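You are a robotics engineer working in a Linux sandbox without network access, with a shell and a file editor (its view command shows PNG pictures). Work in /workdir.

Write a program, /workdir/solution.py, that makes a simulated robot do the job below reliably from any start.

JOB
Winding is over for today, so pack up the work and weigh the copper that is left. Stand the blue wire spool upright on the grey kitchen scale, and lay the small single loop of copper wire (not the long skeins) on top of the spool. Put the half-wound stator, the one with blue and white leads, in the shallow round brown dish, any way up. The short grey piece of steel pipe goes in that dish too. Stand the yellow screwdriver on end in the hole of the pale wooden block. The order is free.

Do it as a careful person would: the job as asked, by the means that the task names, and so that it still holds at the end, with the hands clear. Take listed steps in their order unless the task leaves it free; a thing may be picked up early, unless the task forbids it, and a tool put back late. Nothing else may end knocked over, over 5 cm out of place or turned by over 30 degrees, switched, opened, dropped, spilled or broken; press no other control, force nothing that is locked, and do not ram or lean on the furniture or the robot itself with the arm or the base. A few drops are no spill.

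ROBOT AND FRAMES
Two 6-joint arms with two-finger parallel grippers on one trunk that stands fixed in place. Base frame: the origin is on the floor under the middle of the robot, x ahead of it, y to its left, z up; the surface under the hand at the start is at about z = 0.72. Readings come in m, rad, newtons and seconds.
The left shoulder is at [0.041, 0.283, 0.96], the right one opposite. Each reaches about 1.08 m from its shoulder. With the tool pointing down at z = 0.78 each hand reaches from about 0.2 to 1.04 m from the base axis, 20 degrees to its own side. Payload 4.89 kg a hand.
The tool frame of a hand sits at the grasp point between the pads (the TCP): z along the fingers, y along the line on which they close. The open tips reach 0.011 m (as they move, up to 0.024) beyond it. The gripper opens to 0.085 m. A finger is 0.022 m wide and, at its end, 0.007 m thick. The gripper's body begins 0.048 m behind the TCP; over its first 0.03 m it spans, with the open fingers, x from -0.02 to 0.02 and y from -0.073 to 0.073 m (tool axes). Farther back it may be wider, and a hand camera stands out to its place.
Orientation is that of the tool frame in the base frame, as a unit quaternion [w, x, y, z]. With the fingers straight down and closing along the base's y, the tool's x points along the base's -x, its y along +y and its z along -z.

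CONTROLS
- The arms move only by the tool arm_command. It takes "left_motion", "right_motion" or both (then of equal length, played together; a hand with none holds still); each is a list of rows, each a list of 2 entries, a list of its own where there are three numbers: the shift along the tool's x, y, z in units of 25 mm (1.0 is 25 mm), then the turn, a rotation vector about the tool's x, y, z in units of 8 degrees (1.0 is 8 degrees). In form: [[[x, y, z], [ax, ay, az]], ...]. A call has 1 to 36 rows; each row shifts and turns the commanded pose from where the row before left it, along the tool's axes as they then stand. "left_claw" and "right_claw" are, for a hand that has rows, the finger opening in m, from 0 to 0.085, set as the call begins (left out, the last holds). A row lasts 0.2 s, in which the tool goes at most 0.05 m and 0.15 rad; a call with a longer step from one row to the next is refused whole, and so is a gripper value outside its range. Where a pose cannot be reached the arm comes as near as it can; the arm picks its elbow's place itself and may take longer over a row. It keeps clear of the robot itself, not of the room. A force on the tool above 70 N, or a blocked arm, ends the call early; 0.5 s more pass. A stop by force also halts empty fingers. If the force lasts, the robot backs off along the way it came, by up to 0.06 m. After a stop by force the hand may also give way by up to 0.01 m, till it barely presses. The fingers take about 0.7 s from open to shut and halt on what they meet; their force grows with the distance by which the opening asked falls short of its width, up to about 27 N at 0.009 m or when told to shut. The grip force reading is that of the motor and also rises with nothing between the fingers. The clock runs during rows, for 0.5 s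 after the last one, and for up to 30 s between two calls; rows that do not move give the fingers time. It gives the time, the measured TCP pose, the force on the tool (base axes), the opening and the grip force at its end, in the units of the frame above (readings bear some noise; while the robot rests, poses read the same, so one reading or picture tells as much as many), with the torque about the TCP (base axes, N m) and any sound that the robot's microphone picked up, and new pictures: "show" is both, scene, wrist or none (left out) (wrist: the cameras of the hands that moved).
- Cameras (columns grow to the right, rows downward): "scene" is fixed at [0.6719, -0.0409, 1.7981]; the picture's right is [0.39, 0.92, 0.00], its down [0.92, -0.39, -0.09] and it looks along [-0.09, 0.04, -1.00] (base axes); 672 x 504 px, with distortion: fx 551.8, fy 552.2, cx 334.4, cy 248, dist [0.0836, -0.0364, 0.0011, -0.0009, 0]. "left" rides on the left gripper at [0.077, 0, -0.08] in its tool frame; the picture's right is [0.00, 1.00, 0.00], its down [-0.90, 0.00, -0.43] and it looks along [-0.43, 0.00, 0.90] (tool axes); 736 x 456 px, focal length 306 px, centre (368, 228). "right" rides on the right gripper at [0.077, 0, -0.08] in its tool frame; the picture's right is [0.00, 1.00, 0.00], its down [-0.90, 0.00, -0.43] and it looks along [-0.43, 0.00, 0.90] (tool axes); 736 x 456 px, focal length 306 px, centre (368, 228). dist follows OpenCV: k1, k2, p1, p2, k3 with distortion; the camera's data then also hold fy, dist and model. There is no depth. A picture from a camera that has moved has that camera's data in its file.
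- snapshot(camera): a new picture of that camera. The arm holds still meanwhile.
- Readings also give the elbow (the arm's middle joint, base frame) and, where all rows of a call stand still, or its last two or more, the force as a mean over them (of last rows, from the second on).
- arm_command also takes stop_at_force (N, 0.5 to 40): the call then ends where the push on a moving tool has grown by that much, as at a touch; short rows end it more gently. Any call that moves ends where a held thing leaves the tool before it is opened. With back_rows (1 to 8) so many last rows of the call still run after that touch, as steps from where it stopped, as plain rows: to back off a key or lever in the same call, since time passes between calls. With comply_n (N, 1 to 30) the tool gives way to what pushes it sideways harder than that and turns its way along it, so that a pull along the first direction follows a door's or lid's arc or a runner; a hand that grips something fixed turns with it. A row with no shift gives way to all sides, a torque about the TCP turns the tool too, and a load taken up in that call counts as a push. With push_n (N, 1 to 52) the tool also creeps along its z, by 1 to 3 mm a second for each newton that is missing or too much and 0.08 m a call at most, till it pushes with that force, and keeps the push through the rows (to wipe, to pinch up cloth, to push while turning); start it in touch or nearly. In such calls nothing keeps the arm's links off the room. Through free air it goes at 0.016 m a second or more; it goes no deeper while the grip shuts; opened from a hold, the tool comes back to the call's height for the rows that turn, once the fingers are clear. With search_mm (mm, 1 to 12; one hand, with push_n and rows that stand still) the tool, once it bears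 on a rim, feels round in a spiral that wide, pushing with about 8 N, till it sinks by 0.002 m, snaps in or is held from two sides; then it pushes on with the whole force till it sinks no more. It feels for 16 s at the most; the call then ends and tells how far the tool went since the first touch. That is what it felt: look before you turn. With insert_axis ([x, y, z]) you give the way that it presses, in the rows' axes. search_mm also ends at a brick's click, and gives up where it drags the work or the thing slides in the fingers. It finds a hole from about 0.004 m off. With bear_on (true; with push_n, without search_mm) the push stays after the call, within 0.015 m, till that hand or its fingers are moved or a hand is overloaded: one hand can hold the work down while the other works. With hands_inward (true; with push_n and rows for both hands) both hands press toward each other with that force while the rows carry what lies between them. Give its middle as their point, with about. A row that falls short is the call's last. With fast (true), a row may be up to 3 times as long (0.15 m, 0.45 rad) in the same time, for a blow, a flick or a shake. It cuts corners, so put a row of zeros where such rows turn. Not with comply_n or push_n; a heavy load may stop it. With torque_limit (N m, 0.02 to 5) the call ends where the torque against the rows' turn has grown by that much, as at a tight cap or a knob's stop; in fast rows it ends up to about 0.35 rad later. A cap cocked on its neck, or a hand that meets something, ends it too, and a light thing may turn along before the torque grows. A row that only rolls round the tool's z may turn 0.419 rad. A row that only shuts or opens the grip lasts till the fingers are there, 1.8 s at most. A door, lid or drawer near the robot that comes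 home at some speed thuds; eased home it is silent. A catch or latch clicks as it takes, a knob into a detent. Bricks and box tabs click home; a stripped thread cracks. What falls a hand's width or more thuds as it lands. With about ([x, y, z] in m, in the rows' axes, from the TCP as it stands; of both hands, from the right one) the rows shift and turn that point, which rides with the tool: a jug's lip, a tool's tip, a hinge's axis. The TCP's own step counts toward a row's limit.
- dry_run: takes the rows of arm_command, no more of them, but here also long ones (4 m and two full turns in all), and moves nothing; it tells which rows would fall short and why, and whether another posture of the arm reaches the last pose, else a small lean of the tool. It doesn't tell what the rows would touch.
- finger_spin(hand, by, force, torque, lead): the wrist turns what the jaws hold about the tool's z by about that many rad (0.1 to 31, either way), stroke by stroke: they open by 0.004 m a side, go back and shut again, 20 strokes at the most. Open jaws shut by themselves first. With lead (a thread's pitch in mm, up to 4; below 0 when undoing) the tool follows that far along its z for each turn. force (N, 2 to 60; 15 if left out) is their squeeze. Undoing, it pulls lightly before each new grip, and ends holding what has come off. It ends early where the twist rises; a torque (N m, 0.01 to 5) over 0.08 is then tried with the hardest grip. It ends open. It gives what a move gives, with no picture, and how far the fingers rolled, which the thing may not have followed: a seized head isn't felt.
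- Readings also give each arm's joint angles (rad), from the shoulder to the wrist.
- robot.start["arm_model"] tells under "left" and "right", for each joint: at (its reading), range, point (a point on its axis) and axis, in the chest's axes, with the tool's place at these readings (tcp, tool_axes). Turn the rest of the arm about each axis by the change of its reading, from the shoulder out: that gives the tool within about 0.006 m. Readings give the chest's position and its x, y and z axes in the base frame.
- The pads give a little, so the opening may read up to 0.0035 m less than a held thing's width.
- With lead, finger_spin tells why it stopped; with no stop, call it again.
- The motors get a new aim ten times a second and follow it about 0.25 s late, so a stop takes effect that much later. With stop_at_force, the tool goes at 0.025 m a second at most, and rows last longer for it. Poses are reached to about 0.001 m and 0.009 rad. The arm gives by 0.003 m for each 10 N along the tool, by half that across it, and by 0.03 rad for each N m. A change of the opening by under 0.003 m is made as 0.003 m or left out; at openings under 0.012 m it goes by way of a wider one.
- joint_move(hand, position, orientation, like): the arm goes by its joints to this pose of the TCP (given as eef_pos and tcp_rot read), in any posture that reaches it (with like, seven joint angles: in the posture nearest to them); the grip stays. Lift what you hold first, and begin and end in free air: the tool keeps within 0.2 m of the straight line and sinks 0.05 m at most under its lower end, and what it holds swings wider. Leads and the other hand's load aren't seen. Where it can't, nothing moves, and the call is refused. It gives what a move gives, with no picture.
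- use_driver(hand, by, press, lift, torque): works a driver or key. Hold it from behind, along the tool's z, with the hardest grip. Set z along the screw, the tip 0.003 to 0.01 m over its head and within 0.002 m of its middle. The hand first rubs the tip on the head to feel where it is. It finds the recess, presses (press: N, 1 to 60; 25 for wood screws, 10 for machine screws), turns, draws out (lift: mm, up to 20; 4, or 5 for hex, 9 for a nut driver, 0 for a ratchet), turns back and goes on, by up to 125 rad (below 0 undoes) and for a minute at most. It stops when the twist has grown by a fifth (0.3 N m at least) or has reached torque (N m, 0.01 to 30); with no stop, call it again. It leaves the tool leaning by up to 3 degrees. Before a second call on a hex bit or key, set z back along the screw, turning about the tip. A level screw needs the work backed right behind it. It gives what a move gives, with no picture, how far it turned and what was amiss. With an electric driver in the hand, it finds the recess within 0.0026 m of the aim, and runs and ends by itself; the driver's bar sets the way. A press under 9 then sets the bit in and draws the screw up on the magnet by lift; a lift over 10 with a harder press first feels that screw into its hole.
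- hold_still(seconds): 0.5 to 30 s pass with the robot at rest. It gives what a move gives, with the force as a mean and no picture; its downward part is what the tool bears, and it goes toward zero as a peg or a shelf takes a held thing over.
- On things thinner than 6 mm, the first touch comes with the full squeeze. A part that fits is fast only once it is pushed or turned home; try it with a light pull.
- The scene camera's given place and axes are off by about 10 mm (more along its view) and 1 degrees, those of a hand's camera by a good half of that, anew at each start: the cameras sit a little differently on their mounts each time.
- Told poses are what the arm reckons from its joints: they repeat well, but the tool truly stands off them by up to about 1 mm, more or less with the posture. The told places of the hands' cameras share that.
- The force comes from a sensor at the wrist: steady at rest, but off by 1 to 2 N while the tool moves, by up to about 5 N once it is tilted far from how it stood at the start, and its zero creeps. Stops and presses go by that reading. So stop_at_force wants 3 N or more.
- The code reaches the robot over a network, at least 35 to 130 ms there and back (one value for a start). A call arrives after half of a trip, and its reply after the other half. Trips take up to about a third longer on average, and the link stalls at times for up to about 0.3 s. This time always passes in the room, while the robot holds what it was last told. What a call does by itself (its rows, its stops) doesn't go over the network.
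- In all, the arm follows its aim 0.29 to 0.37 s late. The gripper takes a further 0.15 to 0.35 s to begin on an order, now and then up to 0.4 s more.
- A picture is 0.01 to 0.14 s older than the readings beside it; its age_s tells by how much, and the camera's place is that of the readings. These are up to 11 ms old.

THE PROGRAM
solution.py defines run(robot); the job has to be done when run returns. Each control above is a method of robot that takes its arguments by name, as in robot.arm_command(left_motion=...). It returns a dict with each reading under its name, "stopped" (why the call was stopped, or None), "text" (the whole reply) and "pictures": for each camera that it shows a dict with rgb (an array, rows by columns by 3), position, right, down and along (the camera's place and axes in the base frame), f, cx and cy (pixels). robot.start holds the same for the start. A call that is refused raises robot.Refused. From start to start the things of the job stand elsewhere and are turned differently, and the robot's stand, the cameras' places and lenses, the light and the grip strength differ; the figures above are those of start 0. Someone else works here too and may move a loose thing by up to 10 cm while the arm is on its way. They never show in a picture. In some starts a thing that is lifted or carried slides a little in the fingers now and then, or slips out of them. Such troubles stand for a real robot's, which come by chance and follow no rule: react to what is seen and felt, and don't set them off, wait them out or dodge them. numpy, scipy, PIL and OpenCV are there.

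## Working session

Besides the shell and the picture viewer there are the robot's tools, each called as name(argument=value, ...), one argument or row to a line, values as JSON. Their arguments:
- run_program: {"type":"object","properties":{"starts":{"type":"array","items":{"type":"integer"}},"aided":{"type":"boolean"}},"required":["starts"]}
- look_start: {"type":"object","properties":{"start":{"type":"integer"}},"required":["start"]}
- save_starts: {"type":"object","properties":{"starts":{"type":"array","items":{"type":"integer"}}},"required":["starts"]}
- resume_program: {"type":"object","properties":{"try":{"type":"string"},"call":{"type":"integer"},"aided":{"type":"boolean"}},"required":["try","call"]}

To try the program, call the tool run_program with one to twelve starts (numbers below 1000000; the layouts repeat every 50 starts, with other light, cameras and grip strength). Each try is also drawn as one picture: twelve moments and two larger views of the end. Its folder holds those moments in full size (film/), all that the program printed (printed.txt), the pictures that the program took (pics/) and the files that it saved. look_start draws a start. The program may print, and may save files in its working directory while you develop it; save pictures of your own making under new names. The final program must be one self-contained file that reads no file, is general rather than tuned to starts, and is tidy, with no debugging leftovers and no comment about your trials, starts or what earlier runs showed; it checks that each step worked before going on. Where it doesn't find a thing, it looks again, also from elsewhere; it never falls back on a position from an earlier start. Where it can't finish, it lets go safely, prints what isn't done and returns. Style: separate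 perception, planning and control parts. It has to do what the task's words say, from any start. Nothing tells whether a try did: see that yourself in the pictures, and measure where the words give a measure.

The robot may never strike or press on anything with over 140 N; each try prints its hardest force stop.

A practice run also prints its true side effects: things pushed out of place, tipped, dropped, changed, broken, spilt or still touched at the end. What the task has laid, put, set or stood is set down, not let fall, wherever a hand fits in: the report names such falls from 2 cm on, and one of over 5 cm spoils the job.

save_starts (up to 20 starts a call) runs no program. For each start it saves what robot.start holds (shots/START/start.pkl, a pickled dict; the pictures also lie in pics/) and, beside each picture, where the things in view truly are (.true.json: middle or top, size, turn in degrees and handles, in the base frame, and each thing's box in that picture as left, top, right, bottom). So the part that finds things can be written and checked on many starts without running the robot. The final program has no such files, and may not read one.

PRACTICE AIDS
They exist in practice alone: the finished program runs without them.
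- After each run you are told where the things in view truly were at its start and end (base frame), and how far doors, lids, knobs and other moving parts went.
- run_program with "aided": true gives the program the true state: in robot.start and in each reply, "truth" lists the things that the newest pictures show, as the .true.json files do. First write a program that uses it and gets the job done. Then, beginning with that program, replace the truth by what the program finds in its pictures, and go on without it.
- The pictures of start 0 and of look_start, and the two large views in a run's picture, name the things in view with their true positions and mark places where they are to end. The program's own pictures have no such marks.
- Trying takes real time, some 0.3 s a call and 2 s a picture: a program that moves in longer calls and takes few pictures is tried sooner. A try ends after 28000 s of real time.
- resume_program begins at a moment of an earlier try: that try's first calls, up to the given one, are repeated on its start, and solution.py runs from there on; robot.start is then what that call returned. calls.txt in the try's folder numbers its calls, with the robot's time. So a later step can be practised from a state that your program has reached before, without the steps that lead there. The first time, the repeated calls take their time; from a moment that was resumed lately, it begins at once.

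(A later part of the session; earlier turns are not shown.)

View /workdir/runs/026_start70/film.png

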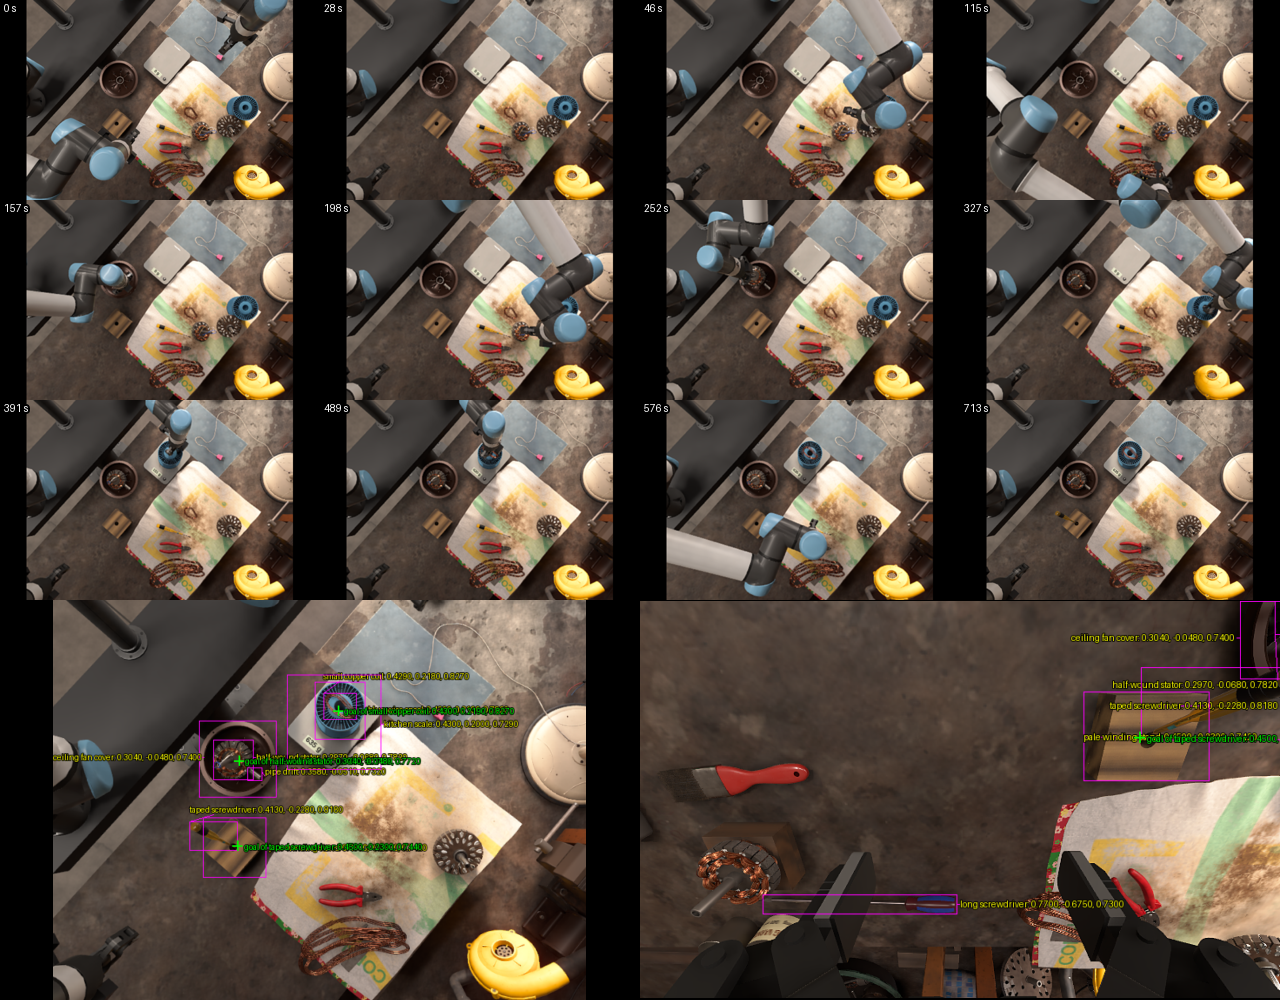

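```bash
cd /workdir; wc -l src/*.py; cat dev/mk.sh
```

```text
  130 src/a_geometry.py
  110 src/b_views.py
  241 src/c_flat.py
  209 src/d_solid.py
  145 src/e_control.py
  580 src/f_plan.py
 1415 total
#!/bin/sh
cd /workdir; cat src/[a-f]_*.py > solution.py; [ "$1" = final ] || cat dev/z_log.py $2 >> solution.py; python3 -c "exec(open('solution.py').read())" && wc -l solution.py
```

```bash
cd /workdir; cat src/e_control.py
```

```text
# ======================================================================
# Control
# ======================================================================

WIDE_OPEN = 0.085
FINGER_LINK = 0.057
LEAST_GRIP = 0.4        # newtons that the fingers feel of the softest load
STILL = [[0.0, 0.0, 0.0], [0.0, 0.0, 0.0]]


class Setback(Exception):
    """Something went wrong that a new attempt may mend."""


def tip_reach(opening):
    """How far the finger tips stand out beyond the tool's origin."""
    return np.sqrt(FINGER_LINK ** 2 - (opening / 2 - 0.0062) ** 2) - 0.033


def rows_along(poses, pace, twist=7.0):
    """Rows that lead from each pose straight to the next, by at most `pace` and `twist` a row."""
    rows = []
    for start, end in itertools.pairwise(poses):
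        shift, rotation = start.local(end.point), start.turn_to(end)
        count = int(max(np.linalg.norm(shift) / pace, np.linalg.norm(rotation) / twist)) + 1
        for k in range(count):
            done = Rotation.from_rotvec(rotation * k / count, degrees=True)
            rows.append([(done.inv().apply(shift) / count / 0.025).tolist(), (rotation / count / 8).tolist()])
    return rows


@dataclass
class Load:
    """What a hand holds: its hull in tool axes, the openings that it fills, and the way it has come."""
    hull: np.ndarray
    widths: tuple
    trail: list


class Hand:
    """One arm with its gripper and camera."""

    def __init__(self, robot, side, readings):
        self.robot, self.side, self.readings = robot, side, readings
        self.outward = 1 if side == "left" else -1
        self.mount_error = np.zeros(6)
        self.load = None

    @property
    def pose(self):
        w, x, y, z = self.readings[f"{self.side}_tcp_rot"]
        return Pose(np.array(self.readings[f"{self.side}_eef_pos"]), Rotation.from_quat([x, y, z, w]).as_matrix())

    @property
    def width(self):
        return self.readings[f"{self.side}_width"]

    @property
    def grip_force(self):
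        return self.readings[f"{self.side}_finger_force"]

    def is_at(self, pose):
        return (np.linalg.norm(self.pose.point - pose.point) < 0.008
                and np.linalg.norm(self.pose.turn_to(pose)) < 4)

    def fingers(self):
        """Convex bodies that cover the fingers."""
        half = self.width / 2
        pad = np.array(list(itertools.product((-0.012, 0.012), (half - 0.001, half + 0.013),
                                              (-0.02, tip_reach(self.width) + 0.001))))
        links = np.array([(x, y, z) for x in (-0.02, 0.02) for y, z in (
            (half, -0.022), (half + 0.022, -0.016), (half + 0.04, -0.04), (0, -0.06), (0.075, -0.06))])
        return [self.pose.place(body * [1, side, 1]) for body in (pad, links) for side in (1, -1)]

    def view(self, hidden=()):
        """A new picture, in which the hand's fingers, its load and the `hidden` bodies are masked."""
        blockers = [*self.fingers(), *hidden] + ([self.pose.place(self.load.hull)] if self.load else [])
        view = View(self.side, self.robot.snapshot(camera=self.side)["pictures"][self.side], blockers)
        view.mount(self.mount_error)
        return view

    def reaches(self, poses):
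        rows = rows_along([self.pose, *poses], pace=0.12, twist=25)
        return len(rows) <= 36 and "fall short" not in self.robot.dry_run(**{f"{self.side}_motion": rows})["text"]

    def play(self, rows, opening=None, touch=None):
        """Run the rows. Tells whether a push of `touch` newtons ended them."""
        options = {f"{self.side}_claw": opening, "stop_at_force": touch}
        options = {name: value for name, value in options.items() if value is not None}
        for first in range(0, len(rows), 36):
            self.readings.update(self.robot.arm_command(**{f"{self.side}_motion": rows[first:first + 36]}, **options))
            stopped = self.readings["stopped"]
            self.check_load(stopped)
            if stopped and "as was asked" not in stopped:
                raise Setback(f"the {self.side} arm was stopped: {stopped}")
            if stopped:
                return True
        return False

    def feels_load(self):
        return self.width >= self.load.widths[0] and self.grip_force > LEAST_GRIP

    def check_load(self, stopped):
        """A thing that has only slid is felt again once the fingers have settled."""
        if self.load and (not self.feels_load() or "left the tool" in (stopped or "")):
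            self.readings.update(self.robot.hold_still(seconds=2))
            if not self.feels_load():
                self.load = None
                raise Setback("it slipped out of the fingers")

    def feel(self, *poses, touch, pace=0.003, opening=None):
        """Move through the poses till something is touched, and tell whether it was."""
        if self.load:
            self.load.trail += [self.pose, *poses[:-1]]
        return self.play(rows_along([self.pose, *poses], pace), opening, touch)

    def move(self, *poses, touch=None, pace=0.04, opening=None):
        """Move through the poses; with `touch`, slowly and giving up at anything in the way."""
        if self.feel(*poses, touch=touch, pace=pace, opening=opening):
            raise Setback("something was in the way")
        if not self.is_at(poses[-1]):
            raise Setback("a pose was out of reach")

    def approach(self, pose, opening=None):
        """Come as near to a pose as the arm can, and settle."""
        self.play(rows_along([self.pose, pose], 0.04) + [STILL] * 2, opening)

    def rest(self, seconds=1.0):
        """Hold still, and give the mean force on the tool."""
        self.readings.update(self.robot.hold_still(seconds=seconds))
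        self.check_load(self.readings["stopped"])
        return np.array(self.readings[f"{self.side}_force"])

    def grip(self, opening, widths, hull):
        """Close on a thing that should leave the fingers between `widths` apart."""
        self.play([STILL] * 8, opening)
        if not widths[0] <= self.width <= widths[1]:
            raise Setback(f"the fingers closed to {self.width * 1000:.0f} mm")
        self.load = Load(self.pose.local(hull), widths, [])

    def open(self, opening):
        self.load = None
        self.play([STILL] * 7, opening)
```

```bash
cd /workdir; cat src/f_plan.py
```

```text
# ======================================================================
# Planning
# ======================================================================

# The radius and the height of each thing as it stands or lies.
SIZES = {"spool": (0.063, 0.088), "scale": (0.11, 0.018), "dish": (0.101, 0.04), "block": (0.07, 0.045),
         "loop": (0.041, 0.008), "pipe": (0.022, 0.017), "stator": (0.055, 0.135), "screwdriver": (0.1, 0.022)}
# For things that others can rest on: how far from their middle, and how high over their foot.
TOPS = {"spool": (0.05, 0.088), "scale": (0.095, 0.018), "dish": (0.09, 0.007), "block": (0.06, 0.045)}
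WORK_CENTRE, WORK_HALF = np.array([0.62, 0.0, 0.0]), 0.46
# Views of the left hand, mirrored for the right: aim x, aim y, distance, tool yaw, slant of the sight line.
SURVEY = ((0.40, 0.14, 0.38, 0, 0), (0.52, 0.08, 0.30, -80, 20), (0.62, 0.16, 0.36, 60, 15),
          (0.76, 0.06, 0.30, 0, 38), (0.78, 0.10, 0.34, -70, 15), (0.82, 0.14, 0.36, 0, 5))


class Lost(Setback):
    """A thing is nowhere to be seen, though the whole bench has been searched."""


class Bench:
    """Knows where things are, and moves the hands about to find out."""

    def __init__(self, robot):
        readings = dict(robot.start)
        self.hands = [Hand(robot, side, readings) for side in ("left", "right")]
        self.table = NOMINAL_TABLE
        self.overview, self.close_up = [], []
        self.seen = {}
        self.expected = {}

    @property
    def travel_height(self):
        return self.table + 0.24

    def other(self, hand):
        return self.hands[hand is self.hands[0]]

    def hands_for(self, point):
        """Both hands, the one on the point's side first."""
        return self.hands if point[1] > -0.03 else self.hands[::-1]

    def rise(self, hand):
        if hand.pose.point[2] < self.travel_height - 0.01:
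            hand.approach(hand.pose.at_height(self.travel_height))

    def park(self, hand):
        aside = Pose(np.array([0.45, 0.47 * hand.outward, self.table + 0.3]), downward())
        if not hand.is_at(aside):
            self.rise(hand)
            hand.approach(aside, WIDE_OPEN)

    def call(self, hand):
        """Make room for this hand, unless the other one is busy."""
        if not self.other(hand).load:
            self.park(self.other(hand))

    def make_ready(self, hand):
        """Make room for this hand, and draw it in if its arm is stretched."""
        self.call(hand)
        if hand.pose.point[0] > 0.78:
            hand.approach(Pose(np.array([0.74, hand.pose.point[1], self.travel_height]), downward()))

    def look(self, hand, aim, distance, yaw, slant):
        """A view of `aim` along a line that slants toward the heading `yaw`."""
        axes = downward(yaw, slant - 13)
        pose = Pose(aim - distance * downward(yaw, slant)[:, 2] - axes @ CAMERA_IN_TOOL, axes)
        self.call(hand)
        if hand.pose.point[2] < self.table + 0.16:
            self.rise(hand)
        hand.approach(pose, WIDE_OPEN)
        return hand.view(self.other(hand).fingers() if self.other(hand).load else ())

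    def survey(self, hands, variation=0):
        """Look over the whole bench; each variation does it from other places."""
        self.overview = []
        for hand in hands:
            for x, y, distance, yaw, slant in SURVEY:
                aim = np.array([x - 0.04 * variation, (y + 0.1 * variation) * hand.outward, self.table])
                self.overview.append(self.look(hand, aim, distance + 0.04 * variation, yaw * hand.outward, slant))

    def start(self):
        """Survey the bench, calibrate the cameras on it, and note where the large things are."""
        self.survey(self.hands[::-1])
        errors, self.table = calibrate(self.overview)
        for hand in self.hands:
            hand.mount_error = errors[hand.side]
        for name in ("spool", "scale", "dish", "block", "stator"):
            for sighting in self.clues(name)[:1]:
                if sighting.score >= SURE[name]:
                    self.seen[name] = sighting

    def clues(self, name):
        """The places where the overview shows something like this thing."""
        return find(name, self.overview, WORK_CENTRE, WORK_HALF, self.table, count=10 if name == "pipe" else 4)

    def foot(self, name):
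        """The height on which a level thing rests."""
        return self.seen[name].point[2] - SHAPES[name].rise

    def support(self, name, point):
        """The height of what the named thing would rest on at this point."""
        return max([self.table] + [self.foot(base) + height for base, (radius, height) in TOPS.items()
                                   if base in self.seen and base != name and (name not in TOPS or name == "spool")
                                   and level_distance(point, self.seen[base].point) < radius])

    def examine(self, name, point, hand):
        """Look closely about a point, and give the best sighting of the thing there, if any."""
        distance = 0.25 if name in ("pipe", "loop") else 0.29 if name in ("stator", "spool", "screwdriver") else 0.35
        angles = ((-55, 5), (0, 10), (55, 5)) if name == "pipe" else ((-55, 22), (0, 8), (55, 22))
        aim = at_height(point, self.support(name, point) + SIZES[name][1] / 2)
        self.close_up = [self.look(hand, aim, distance, yaw * hand.outward, slant) for yaw, slant in angles]
        supports = {self.support(name, place) for place in level_grid(point, 0.12, 0, 0.02).reshape(-1, 3)}
        sightings = [sighting for support in supports
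                     for sighting in find(name, self.close_up, point, 0.125, support, count=3)
                     if name in ("stator", "screwdriver") or self.support(name, sighting.point) == support]
        return next((sighting for sighting in best_first(sightings) if sighting.score >= SURE[name]), None)

    def places_for(self, name, hands):
        """Where to look for a thing: where it should be, then wherever a survey shows its like."""
        if name in self.expected:
            yield self.expected.pop(name)
        if name in self.seen:
            yield middle_of(name, self.seen[name])
        else:
            yield from (middle_of(name, clue) for clue in self.clues(name)[:3])
        for variation in (0, 1):
            print(f"Looking over the bench for the {name}.")
            self.survey(hands, variation)
            yield from (middle_of(name, clue) for clue in self.clues(name)[:3])

    def locate(self, name):
        free = [hand for hand in self.hands if not hand.load]
        for point in self.places_for(name, free):
            hand = next(hand for hand in self.hands_for(point) if hand in free)
            sighting = self.examine(name, point, hand)
            if sighting and level_distance(middle_of(name, sighting), point) > 0.04:
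                sighting = self.examine(name, middle_of(name, sighting), hand)
            if sighting:
                self.seen[name] = sighting
                return sighting
        raise Lost(f"the {name} was not found")

    def still_there(self, name, hand):
        return match_in_place(name, hand.view(), self.seen[name]) >= 0.8 * SURE[name]

    def clear_height(self, name, start, end):
        """The height at which the foot of a carried thing passes over all that is on its way."""
        tops = [self.support(other, sighting.point) + SIZES[other][1] for other, sighting in self.seen.items()
                if other != name and distance_to_way(middle_of(other, sighting), start, end) < SIZES[other][0] + 0.07]
        return max(tops + [self.table + 0.025]) + 0.016


def middle_of(name, sighting):
    return sighting.place([0, 0, 0.097]) if name == "screwdriver" else sighting.point


class Transfer:
    """One thing that is to be taken up and set down on or in a target."""
    thing = target = goal = None
    opening = None          # of the fingers, to pass round the thing
    squeeze = 0.0           # the opening that is asked for to hold it
    widths = None           # between which the fingers stand while they hold it
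    hang = 0.028            # how far its foot is under the tool's origin
    hover = 0.07            # how far above the grasp the hand takes its last look
    touch = 4               # the force at which a guarded move stops
    stays_visible = True

    def __init__(self, bench):
        self.bench, self.hand = bench, None
        self.inside = None      # the thing's frame, told in the tool's
        self.misses = []
        self.headroom = 0.0

    def grasps(self, thing, hand):
        """Tool poses at which the hand can take the thing, best first."""
        raise NotImplementedError

    def hull(self, thing):
        """Points about the thing as it lies."""
        raise NotImplementedError

    def drop_pose(self, target, held):
        """The tool's pose when the thing rests at its goal, given the pose in which it is carried."""
        raise NotImplementedError

    def is_done(self):
        raise NotImplementedError

    def carried(self, thing, grasp):
        """The tool's pose once the thing is ready to be lifted."""
        return grasp

    def lift(self, thing, hand):
        hand.move(self.carried(thing, hand.pose).shifted(0.02 * UP), pace=0.004)

    def route(self, held, drop):
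        """The way from where the thing was taken to just above its goal."""
        height = self.bench.clear_height(self.thing, held.point, drop.point) + self.hang + self.headroom
        height = max(height, held.point[2], drop.point[2] + 0.018)
        return [held.at_height(height), drop.at_height(height)]

    def hands(self, point, target):
        return self.bench.hands_for(point)

    def plan(self, thing, target):
        """The first hand and grasp that reach all the way, leaving out those that have failed here."""
        point = middle_of(self.thing, thing)
        self.misses = [miss for miss in self.misses if level_distance(miss[0], point) < 0.01]
        choices = [(hand, number, grasp) for hand in self.hands(point, target)
                   for number, grasp in enumerate(self.grasps(thing, hand))]
        for hand, number, grasp in sorted(choices, key=lambda c: sum(m[1:] == c[:2] for m in self.misses)):
            self.bench.make_ready(hand)
            self.inside = grasp.relative(thing)
            held = self.carried(thing, grasp)
            drop = self.drop_pose(target, held)
            if hand.reaches([*self.way_in(grasp), grasp, *self.route(held, drop), drop]):
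                self.misses.append((point, hand, number))
                return hand, grasp
        raise Setback("no hand reaches it")

    def way_in(self, grasp):
        """A pose high over the grasp, and the one from which the fingers go straight in."""
        hovering = grasp.shifted(-self.hover * grasp.axes[:, 2])
        return hovering.at_height(max(hovering.point[2], self.bench.table + 0.17)), hovering

    def take(self, thing, hand, grasp):
        overhead, hovering = self.way_in(grasp)
        hand.move(overhead, opening=self.opening)
        hand.move(hovering, touch=self.touch)
        if not self.bench.still_there(self.thing, hand):
            raise Setback("it is no longer where it was seen")
        self.reach_in(hand, grasp)
        hand.grip(self.squeeze, self.widths, self.hull(thing))

    def reach_in(self, hand, grasp):
        if hand.feel(grasp, touch=self.touch) and np.linalg.norm(hand.pose.point - grasp.point) > 0.005:
            raise Setback("the fingers met something above it")

    def carry(self, hand):
        """Bring the thing over its goal, and find the target anew if it has been moved meanwhile."""
        held = hand.pose
        for _ in range(2):
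            drop = self.drop_pose(self.bench.seen[self.target], held)
            route = self.route(held, drop)
            if hand.feel(*route, touch=self.touch + 2, pace=0.04) or not hand.is_at(route[-1]):
                self.headroom += 0.05
                raise Setback("its way was barred")
            if self.bench.still_there(self.target, hand):
                return drop
            hand.move(route[0], touch=self.touch + 2)
            self.bench.locate(self.target)
            self.bench.call(hand)
        raise Setback(f"the {self.target} is not where it was seen")

    def set_down(self, hand, drop):
        if not hand.feel(drop.shifted(-0.05 * UP), touch=self.touch) or hand.pose.point[2] > drop.point[2] + 0.02:
            raise Setback("it did not come to rest at the height of its goal")

    def release(self, hand):
        hand.open(self.opening)
        hand.approach(hand.pose.shifted(-0.05 * hand.pose.axes[:, 2]))

    def perform(self):
        target = self.bench.locate(self.target)
        thing = self.bench.locate(self.thing)
        self.hand, grasp = self.plan(thing, target)
        self.take(thing, self.hand, grasp)
        self.misses.pop()
        self.lift(thing, self.hand)
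        self.set_down(self.hand, self.carry(self.hand))
        self.let_go()

    def let_go(self):
        """Leave the thing where the hand is, and draw back."""
        hand, self.hand = self.hand, None
        self.bench.expected[self.thing] = hand.pose.point
        self.release(hand)
        self.bench.rise(hand)

    def put_back(self, hand):
        """Take the thing back the way it came; where that is barred, lower it till it rests."""
        way = hand.load.trail[::-1]
        self.bench.call(hand)
        try:
            if way:
                hand.move(*way[:-1], way[-1].at_height(min(way[-1].point[2] + 0.015, way[0].point[2])))
        finally:
            if hand.load:
                hand.feel(hand.pose.at_height(self.bench.table), touch=self.touch)

    def back_out(self):
        """After a setback: put down what is still held, and draw back."""
        if self.hand and self.hand.load:
            try:
                self.put_back(self.hand)
            except Setback as trouble:
                print(f"While putting the {self.thing} back, {trouble}.")
        if self.hand:
            self.let_go()


def both_ways(yaw):
    """The two tool yaws that close along the same line, the lesser turn first."""
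    return sorted((wrap(yaw), wrap(yaw + 180)), key=abs)


class PipeIntoDish(Transfer):
    thing, target, goal = "pipe", "dish", "the pipe in the dish"
    opening, widths = 0.027, (0.0125, 0.0195)
    stays_visible = False

    def grasps(self, thing, hand):
        return [Pose(thing.point + 0.02 * UP, downward(yaw)) for yaw in both_ways(thing.yaw)]

    def hull(self, thing):
        return cylinder(thing.place([-0.022, 0, 0]), thing.place([0.022, 0, 0]), 0.009)

    def drop_pose(self, target, held):
        """Near the wall, which leaves the middle to the stator."""
        return Pose(at_height(target.point + 0.058 * X, self.bench.table + 0.037), downward())

    def is_done(self):
        return level_distance(self.bench.locate("pipe").point, self.bench.seen["dish"].point) < 0.085


class StatorIntoDish(Transfer):
    """Takes it by the shaft, beside the leads, and rights it on its stub before lifting."""
    thing, target, goal = "stator", "dish", "the stator in the dish"
    opening, widths = 0.05, (0.0105, 0.016)
    hang, touch = 0.106, 5

    def grasps(self, thing, hand):
        """Along the shaft if the arm reaches that far; else upright, or leaning away from the robot."""
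        shaft = thing.axes[:, 2]
        level = np.cross(UP, shaft) if shaft[2] < 0.97 else thing.axes[:, 1]
        choices = [tool_axes(fingers, side * closing) for closing in (thing.axes[:, 1], level, np.cross(X, shaft))
                   for fingers in (-shaft, -shaft - UP, -UP, 0.2 * X - UP, 0.4 * X - UP) for side in (1, -1)]
        return [Pose(thing.place([0, 0, 0.038]) - 0.008 * axes[:, 2], axes)
                for axes in sorted(choices, key=lambda axes: axes[1, 1] < 0) if axes[2, 2] < -0.8]

    def hull(self, thing):
        return np.vstack([thing.place(STATOR_HULL), cylinder(thing.place([0, 0, -0.04]), thing.point, 0.056)])

    @staticmethod
    def righting(thing, grasp):
        tilt = angle_between(thing.axes[:, 2], UP)
        axis = np.cross(thing.axes[:, 2], UP)
        return grasp.arc(axis, tilt if tilt < 40 else 0, thing.place([0, 0, -0.06]))

    def carried(self, thing, grasp):
        return self.righting(thing, grasp)[-1]

    def lift(self, thing, hand):
        way = [pose.shifted(0.002 * UP) for pose in self.righting(thing, hand.pose)]
        hand.move(*way, way[-1].shifted(0.02 * UP), pace=0.004)

    def drop_pose(self, target, held):
        """A little off the middle, away from the pipe."""
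        pipe = self.bench.seen.get("pipe", target)
        shaft = target.point + 0.012 * unit(at_height(target.point - pipe.point, 0))
        return held.shifted(shaft - held.place(self.inside.point)).at_height(self.bench.table + 0.004 + self.hang)

    def is_done(self):
        core = self.bench.locate("stator").place([0, 0, -0.03])
        return level_distance(core, self.bench.seen["dish"].point) < 0.055 and core[2] < self.bench.table + 0.065


class SpoolOntoScale(Transfer):
    """Takes it with one finger in its hole and the other on the rim of its upper flange."""
    thing, target, goal = "spool", "scale", "the spool on the scale"
    opening, widths = 0.066, (0.045, 0.058)
    hang, touch = 0.088, 5
    off_centre = 0.0365
    empty_force = np.zeros(3)

    def grasps(self, thing, hand):
        return [Pose(thing.point + side * self.off_centre * heading(yaw + 90), downward(yaw))
                for side in (hand.outward, -hand.outward) for yaw in (0, 35, -35)]

    def hull(self, thing):
        return cylinder(thing.point, thing.point - self.hang * UP, 0.065)

    def reach_in(self, hand, grasp):
        self.empty_force = hand.rest()
        super().reach_in(hand, grasp)

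    def lift(self, thing, hand):
        """Ease it off the cloth, which clings to it, and draw it out from under its neighbours."""
        for rise in (0.003, 0.001, 0.001, 0.002):
            hand.move(hand.pose.shifted(rise * UP))
            hand.rest(5)
        for _ in range(2):
            hand.move(hand.pose.shifted(0.004 * UP), pace=0.002)
            hand.rest()
        way = unit(at_height(self.pan() - thing.point, 0))
        hand.move(hand.pose.shifted(0.025 * way + 0.006 * UP), pace=0.002, touch=self.touch)
        if level_distance(hand.rest(), self.empty_force) > 2:
            raise Setback("it is caught on something")
        hand.move(hand.pose.shifted(0.025 * way + 0.016 * UP), pace=0.003, touch=self.touch)

    def pan(self):
        """The middle of the scale's pan, clear of its display and its button."""
        return at_height(self.bench.seen["scale"].place([0.022, 0, 0]), self.bench.table + TOPS["scale"][1])

    def drop_pose(self, target, held):
        return held.shifted(self.pan() + self.hang * UP - held.place(self.inside.point))

    def release(self, hand):
        """It can wedge on the finger in its hole: push the finger through till its weight is gone."""
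        if not hand.load:
            return super().release(hand)
        hand.approach(hand.pose.shifted(-0.003 * UP))
        hand.open(self.opening)
        resting = hand.pose
        for _ in range(4):
            hand.feel(resting.shifted(-0.008 * UP), touch=25)
            hand.feel(resting.shifted(0.009 * UP), touch=25)
            if hand.rest()[2] > self.empty_force[2] - 3:
                break
        hand.feel(resting.shifted(0.04 * UP), touch=4)

    def is_done(self):
        spool = self.bench.locate("spool")
        return level_distance(spool.point, self.pan()) < 0.025


class LoopOntoSpool(Transfer):
    """Takes it across its width, with a squeeze from which it springs back."""
    thing, target, goal = "loop", "spool", "the wire loop on the spool"
    opening, squeeze, widths = 0.064, 0.033, (0.025, 0.04)
    hang, touch = 0.024, 3

    def grasps(self, thing, hand):
        return [Pose(thing.place([-0.003, 0, tip_reach(self.opening)]), downward(yaw)) for yaw in both_ways(thing.yaw)]

    def hull(self, thing):
        return cylinder(thing.place([-0.04, 0, 0]), thing.place([0.04, 0, 0]), 0.018)

    def reach_in(self, hand, grasp):
        """The wire is thin and the tips reach farther as they close: close by steps, skimming its support."""
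        hand.move(grasp.shifted(0.003 * UP), touch=self.touch, pace=0.004)
        if not hand.feel(grasp.shifted(-0.012 * UP), touch=self.touch, pace=0.001):
            raise Setback("the fingers did not meet what it lies on")
        floor = hand.pose.point[2] - tip_reach(hand.width) + 0.0003
        for opening in np.linspace(self.opening, self.squeeze, 6)[1:]:
            hand.approach(hand.pose.at_height(floor + tip_reach(opening)), opening)

    def drop_pose(self, target, held):
        return Pose(target.point + self.hang * UP, downward())

    def is_done(self):
        """Handling changes its shape, but on the blue spool its colour tells."""
        spool = self.bench.locate("spool")
        size, middle = reddish_patch(self.bench.close_up, spool.point, 0.058)
        return size > 0.0004 and level_distance(middle, spool.point) < 0.028


class ScrewdriverIntoBlock(Transfer):
    """Sets it in tip first, and leans it on the rim before letting go: from upright it can topple out."""
    thing, target, goal = "screwdriver", "block", "the screwdriver in the block"
    opening, widths = 0.034, (0.015, 0.0245)
    bore_depth, rest_lean = 0.034, 25
    facing = 0              # the heading from the bore to the wrist that holds it

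    def grasps(self, thing, hand):
        """Across the handle, with the camera toward its butt."""
        axes = tool_axes(-UP, np.cross(-UP, thing.axes[:, 2]))
        return [Pose(thing.place([0, 0, length]) - 0.017 * axes[:, 2], axes) for length in (0.133, 0.163, 0.118)]

    def hull(self, thing):
        return cylinder(thing.point, thing.place([0, 0, 0.194]), 0.002)

    def hands(self, point, target):
        return self.bench.hands_for(target.point)

    def plan(self, thing, target):
        outward = self.hands(thing.point, target)[0].outward
        for self.facing in (0, 45 * outward):
            with contextlib.suppress(Setback):
                return super().plan(thing, target)
        self.facing = 90 * outward
        return super().plan(thing, target)

    def pivot(self):
        """The middle of the bore."""
        return at_height(self.bench.seen["block"].point, self.bench.table + TOPS["block"][1] - self.bore_depth / 2)

    def drop_pose(self, target, held):
        """The screwdriver upright, with its tip on the floor of the bore."""
        axes = tool_axes(UP, heading(self.facing + 90)) @ self.inside.axes.T
        return Pose(self.pivot() - self.bore_depth / 2 * UP - axes @ self.inside.point, axes)

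    def route(self, held, drop):
        above = drop.shifted((self.bore_depth + 0.03) * UP)
        return [held.at_height(above.point[2]), Pose(above.point, downward(self.facing)), above]

    def watch(self, observer, yaws):
        """Views of the bore and what is above it, from the observer's side."""
        return [self.bench.look(observer, self.pivot() + 0.05 * UP, 0.36, yaw, 40) for yaw in yaws]

    def carry(self, hand):
        """Bring it over the bore, and aim its tip with the other hand's camera."""
        observer = self.bench.other(hand)
        across = min(both_ways(self.facing + 90), key=lambda yaw: abs(yaw + 60 * observer.outward))
        hand.move(*self.route(hand.pose, self.drop_pose(None, None)), pace=0.02)
        for _ in range(4):
            views = self.watch(observer, [across])
            held = find_held_screwdriver(views, hand.pose.carrying(self.inside))
            if held.score < SURE["held screwdriver"]:
                continue
            self.inside = hand.pose.relative(held)
            block = find("block", views, self.pivot(), 0.125, self.bench.table, count=2)[0]
            self.bench.seen["block"] = block if block.score >= SURE["block"] else self.bench.locate("block")
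            drop = self.drop_pose(None, None)
            if level_distance(held.point, self.pivot()) < 0.0025 and angle_between(held.axes[:, 2], UP) < 2.3:
                return drop
            if level_distance(drop.point, hand.pose.point) > 0.02:
                self.bench.park(observer)
            hand.move(drop.shifted((self.bore_depth + 0.025) * UP), pace=0.01)
        raise Setback("its tip could not be aimed at the bore")

    def set_down(self, hand, drop):
        hand.move(drop.at_height(hand.pose.point[2]))
        super().set_down(hand, drop)
        lifted = hand.pose.shifted(0.002 * UP)
        hand.move(lifted, *lifted.arc(heading(self.facing - 90), self.rest_lean, self.pivot()), pace=0.004)
        hand.feel(hand.pose.shifted(-0.012 * hand.pose.carrying(self.inside).axes[:, 2]), touch=3, pace=0.0015)

    def is_done(self):
        observer = self.bench.hands_for(self.pivot())[1]
        views = self.watch(observer, [-90 * observer.outward, -60 * observer.outward])
        return find_standing_screwdriver(views, self.pivot()).score >= SURE["standing screwdriver"]


ATTEMPTS = 8


def accomplish(transfer, check_first):
    """Try till the transfer is seen to be done, and tell whether it is."""
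    for attempt in range(ATTEMPTS):
        try:
            if attempt or not check_first:
                transfer.perform()
            if transfer.is_done():
                return True
            print(f"The {transfer.thing} has not ended where it should.")
        except Setback as trouble:
            print(f"Setback with the {transfer.thing}: {trouble}.")
            transfer.back_out()
            if isinstance(trouble, Lost):
                break
    return False


def run(robot):
    bench = Bench(robot)
    transfers = [kind(bench) for kind in (PipeIntoDish, StatorIntoDish, SpoolOntoScale, LoopOntoSpool,
                                          ScrewdriverIntoBlock)]
    done = dict.fromkeys((transfer.thing for transfer in transfers), False)
    try:
        bench.start()
        for transfer in transfers:
            if done.get(transfer.target, True):
                done[transfer.thing] = accomplish(transfer, check_first=False)
        for transfer in transfers[:-1]:
            if done[transfer.thing] and transfer.stays_visible:
                done[transfer.thing] = accomplish(transfer, check_first=True)
    except (Setback, robot.Refused) as trouble:
        print(f"Giving up: {trouble}.")
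    try:
        for transfer in transfers:
            transfer.back_out()
        for hand in bench.hands:
            bench.park(hand)
    except (Setback, robot.Refused) as trouble:
        print(f"While drawing back, {trouble}.")
    missing = [transfer.goal for transfer in transfers if not done[transfer.thing]]
    print(f"Not done: {', '.join(missing)}." if missing else "The job is done.")
```

```bash
cd /workdir; cat src/a_geometry.py src/b_views.py
```

```text
"""Pack up the winding work: spool and wire loop onto the scale, stator and pipe
into the dish, screwdriver into the block.

The file has four parts: geometry, perception, control and planning.
All lengths are in metres and all angles in degrees.
"""
import contextlib
import functools
import itertools
from dataclasses import dataclass

import cv2
import numpy as np
from scipy.optimize import least_squares
from scipy.spatial.transform import Rotation

# ======================================================================
# Geometry
# ======================================================================

X, Y, UP = np.eye(3)


def unit(vector):
    vector = np.asarray(vector, float)
    return vector / np.maximum(np.linalg.norm(vector, axis=-1, keepdims=True), 1e-9)


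def turn(axis, angle):
    return Rotation.from_rotvec(unit(axis) * np.radians(angle)).as_matrix()


def heading(angle):
    """The level direction at this angle from the base's x."""
    return turn(UP, angle) @ X


def bearing(vector):
    return float(np.degrees(np.arctan2(vector[1], vector[0])))


def wrap(angle, period=360.0):
    return (angle + period / 2) % period - period / 2


def angle_between(a, b):
    return float(np.degrees(np.arccos(np.clip(unit(a) @ unit(b), -1, 1))))


def level_distance(a, b):
    return float(np.hypot(a[0] - b[0], a[1] - b[1]))


def at_height(point, height):
    return np.array([point[0], point[1], height])


def downward(yaw=0.0, lean=0.0):
    """Tool axes with the fingers down, leaning toward the heading `yaw`."""
    return turn(UP, yaw) @ turn(Y, -lean) @ np.diag([-1.0, 1.0, -1.0])


def tool_axes(fingers, closing):
    """Tool axes that close exactly along `closing` and point nearest to `fingers`."""
    y = unit(closing)
    z = unit(fingers - y * (y @ fingers))
    return np.stack([np.cross(y, z), y, z], axis=1)


def crosswise(axis):
    """Two unit vectors square to each axis and to each other."""
    first = unit(np.cross(axis, [0.6, -0.8, 0.03]))
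    return first, np.cross(axis, first)


def cylinder(start, end, radius):
    """Points whose convex hull is a cylinder."""
    first, second = crosswise(unit(np.subtract(end, start)))
    angles = np.linspace(0, 2 * np.pi, 16, endpoint=False)[:, None]
    rim = radius * (np.cos(angles) * first + np.sin(angles) * second)
    return np.vstack([start + rim, end + rim])


def distance_to_way(point, start, end):
    """The level distance of a point from the straight way between two others."""
    way = at_height(end - start, 0)
    return level_distance(point, start + way * np.clip((point - start) @ way / (way @ way + 1e-9), 0, 1))


@dataclass
class Pose:
    """A frame: its origin, and its axes as the columns of a matrix."""
    point: np.ndarray
    axes: np.ndarray

    @property
    def yaw(self):
        return bearing(self.axes[:, 0])

    def place(self, local):
        return self.point + np.asarray(local) @ self.axes.T

    def local(self, points):
        return (points - self.point) @ self.axes

    def relative(self, other):
        """The other frame, told in this one."""
        return Pose(self.local(other.point), self.axes.T @ other.axes)

    def carrying(self, inside):
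        """Where a frame is that is told in this one."""
        return Pose(self.place(inside.point), self.axes @ inside.axes)

    def shifted(self, shift):
        return Pose(self.point + shift, self.axes)

    def at_height(self, height):
        return Pose(at_height(self.point, height), self.axes)

    def turned(self, rotation, pivot):
        return Pose(pivot + rotation @ (self.point - pivot), rotation @ self.axes)

    def arc(self, axis, angle, pivot):
        """The poses on the way while this one swings about a pivot."""
        count = int(abs(angle) / 3) + 1
        return [self.turned(turn(axis, angle * (k + 1) / count), pivot) for k in range(count)]

    def turn_to(self, other):
        """The rotation vector, in its own axes, that aligns this frame with the other."""
        return Rotation.from_matrix(self.axes.T @ other.axes).as_rotvec(degrees=True)

# ======================================================================
# Perception
# ======================================================================

CAMERA_IN_TOOL = np.array([0.077, 0.0, -0.08])
NOMINAL_TABLE = 0.72


@dataclass
class Sighting(Pose):
    """Where a thing's own frame is, and how well the thing matched there."""
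    score: float


def best_first(sightings):
    return sorted(sightings, key=lambda sighting: -sighting.score)


class View:
    """A picture of a hand camera, with the convex bodies that block its sight."""

    def __init__(self, side, picture, blockers):
        self.side, self.rgb, self.blockers = side, picture["rgb"], blockers
        self.told_position = np.asarray(picture["position"], float)
        axes = np.stack([picture["right"], picture["down"], picture["along"]], axis=1)
        self.told_axes = Rotation.from_matrix(axes).as_matrix()
        self.focal = picture["f"]
        self.centre = np.array([picture["cx"], picture["cy"]]) - 0.5
        self.mount(np.zeros(6))

    def mount(self, error):
        """Place the camera, given its mount's turn and shift in its own axes."""
        self.axes = self.told_axes @ Rotation.from_rotvec(error[:3]).as_matrix()
        self.position = self.told_position + self.told_axes @ error[3:]

    def project(self, points):
        local = (points - self.position) @ self.axes
        return local[..., :2] / np.maximum(local[..., 2:], 0.005) * self.focal + self.centre

    def on_plane(self, pixels, height):
        flat = (pixels - self.centre) / self.focal
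        rays = np.concatenate([flat, np.ones_like(flat[..., :1])], axis=-1) @ self.axes.T
        return self.position + rays * (height - self.position[2]) / rays[..., 2:]

    def clear(self, margin=4):
        """1 where the picture shows the scene, 0 where a blocker or the border is."""
        mask = np.zeros(self.rgb.shape[:2], np.float32)
        mask[2:-2, 2:-2] = 1
        for body in self.blockers:
            outline = cv2.convexHull(self.project(body).astype(np.int32))
            cv2.fillConvexPoly(mask, outline, 0)
            cv2.polylines(mask, [outline], True, 0, 2 * margin)
        return mask


def sample(image, pixels):
    pixels = np.clip(pixels, -10, 2000).astype(np.float32)
    return cv2.remap(image, pixels[..., 0], pixels[..., 1], cv2.INTER_LINEAR)


def level_grid(centre, half, height, step):
    """Points of a level square; rows run along x and columns along y."""
    offsets = np.arange(-round(half / step), round(half / step) + 1) * step
    return np.stack(np.broadcast_arrays(centre[0] + offsets[:, None], centre[1] + offsets, height), axis=-1)


# ---------------------------------------------------------------- calibration

def surface_marks(view):
    """Pixels and descriptors of the marks that a view shows on the table top."""
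    step = 0.0008
    grid = level_grid(view.on_plane(view.centre - [0, 60], NOMINAL_TABLE), 0.26, NOMINAL_TABLE, step)
    pixels = view.project(grid)
    grey = sample(cv2.cvtColor(view.rgb, cv2.COLOR_RGB2GRAY), pixels)
    mask = cv2.erode((sample(view.clear(25), pixels) > 0.99).astype(np.uint8), np.ones((15, 15), np.uint8))
    marks, descriptors = cv2.SIFT_create(2500, contrastThreshold=0.01).detectAndCompute(grey, mask)
    if len(marks) < 2:
        return None
    places = grid[0, 0] + step * np.array([[mark.pt[1], mark.pt[0], 0] for mark in marks])
    return places, view.project(places), descriptors


def calibrate(views):
    """Each camera's mount error and the height of the table top, from marks seen twice."""
    marked = [(view, marks) for view in views if (marks := surface_marks(view))]
    pairs = []
    for (a, (at_a, in_a, like_a)), (b, (at_b, in_b, like_b)) in itertools.combinations(marked, 2):
        good = [(best.queryIdx, best.trainIdx) for best, second in cv2.BFMatcher().knnMatch(like_a, like_b, k=2)
                if best.distance < 0.7 * second.distance
                and np.linalg.norm(at_a[best.queryIdx] - at_b[best.trainIdx]) < 0.04]
        if len(good) > 5:
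            first, second = np.array(good[::len(good) // 150 + 1]).T
            pairs.append((a, in_a[first], b, in_b[second]))
    spread = np.array(([0.01] * 3 + [0.006] * 3) * 2 + [0.002])

    def misfit(values):
        for view in views:
            view.mount(values[:6] if view.side == "left" else values[6:12])
        height = NOMINAL_TABLE + values[12]
        gaps = [(a.on_plane(in_a, height) - b.on_plane(in_b, height))[:, :2].ravel() / 0.0003
                for a, in_a, b, in_b in pairs]
        return np.concatenate(gaps + [values / spread])

    values = np.zeros(13)
    for tolerance in (10, 3, 1):
        values = least_squares(misfit, values, loss="cauchy", f_scale=tolerance, x_scale=spread, max_nfev=40).x
    misfit(values)
    return {"left": values[:6], "right": values[6:12]}, NOMINAL_TABLE + values[12]
```

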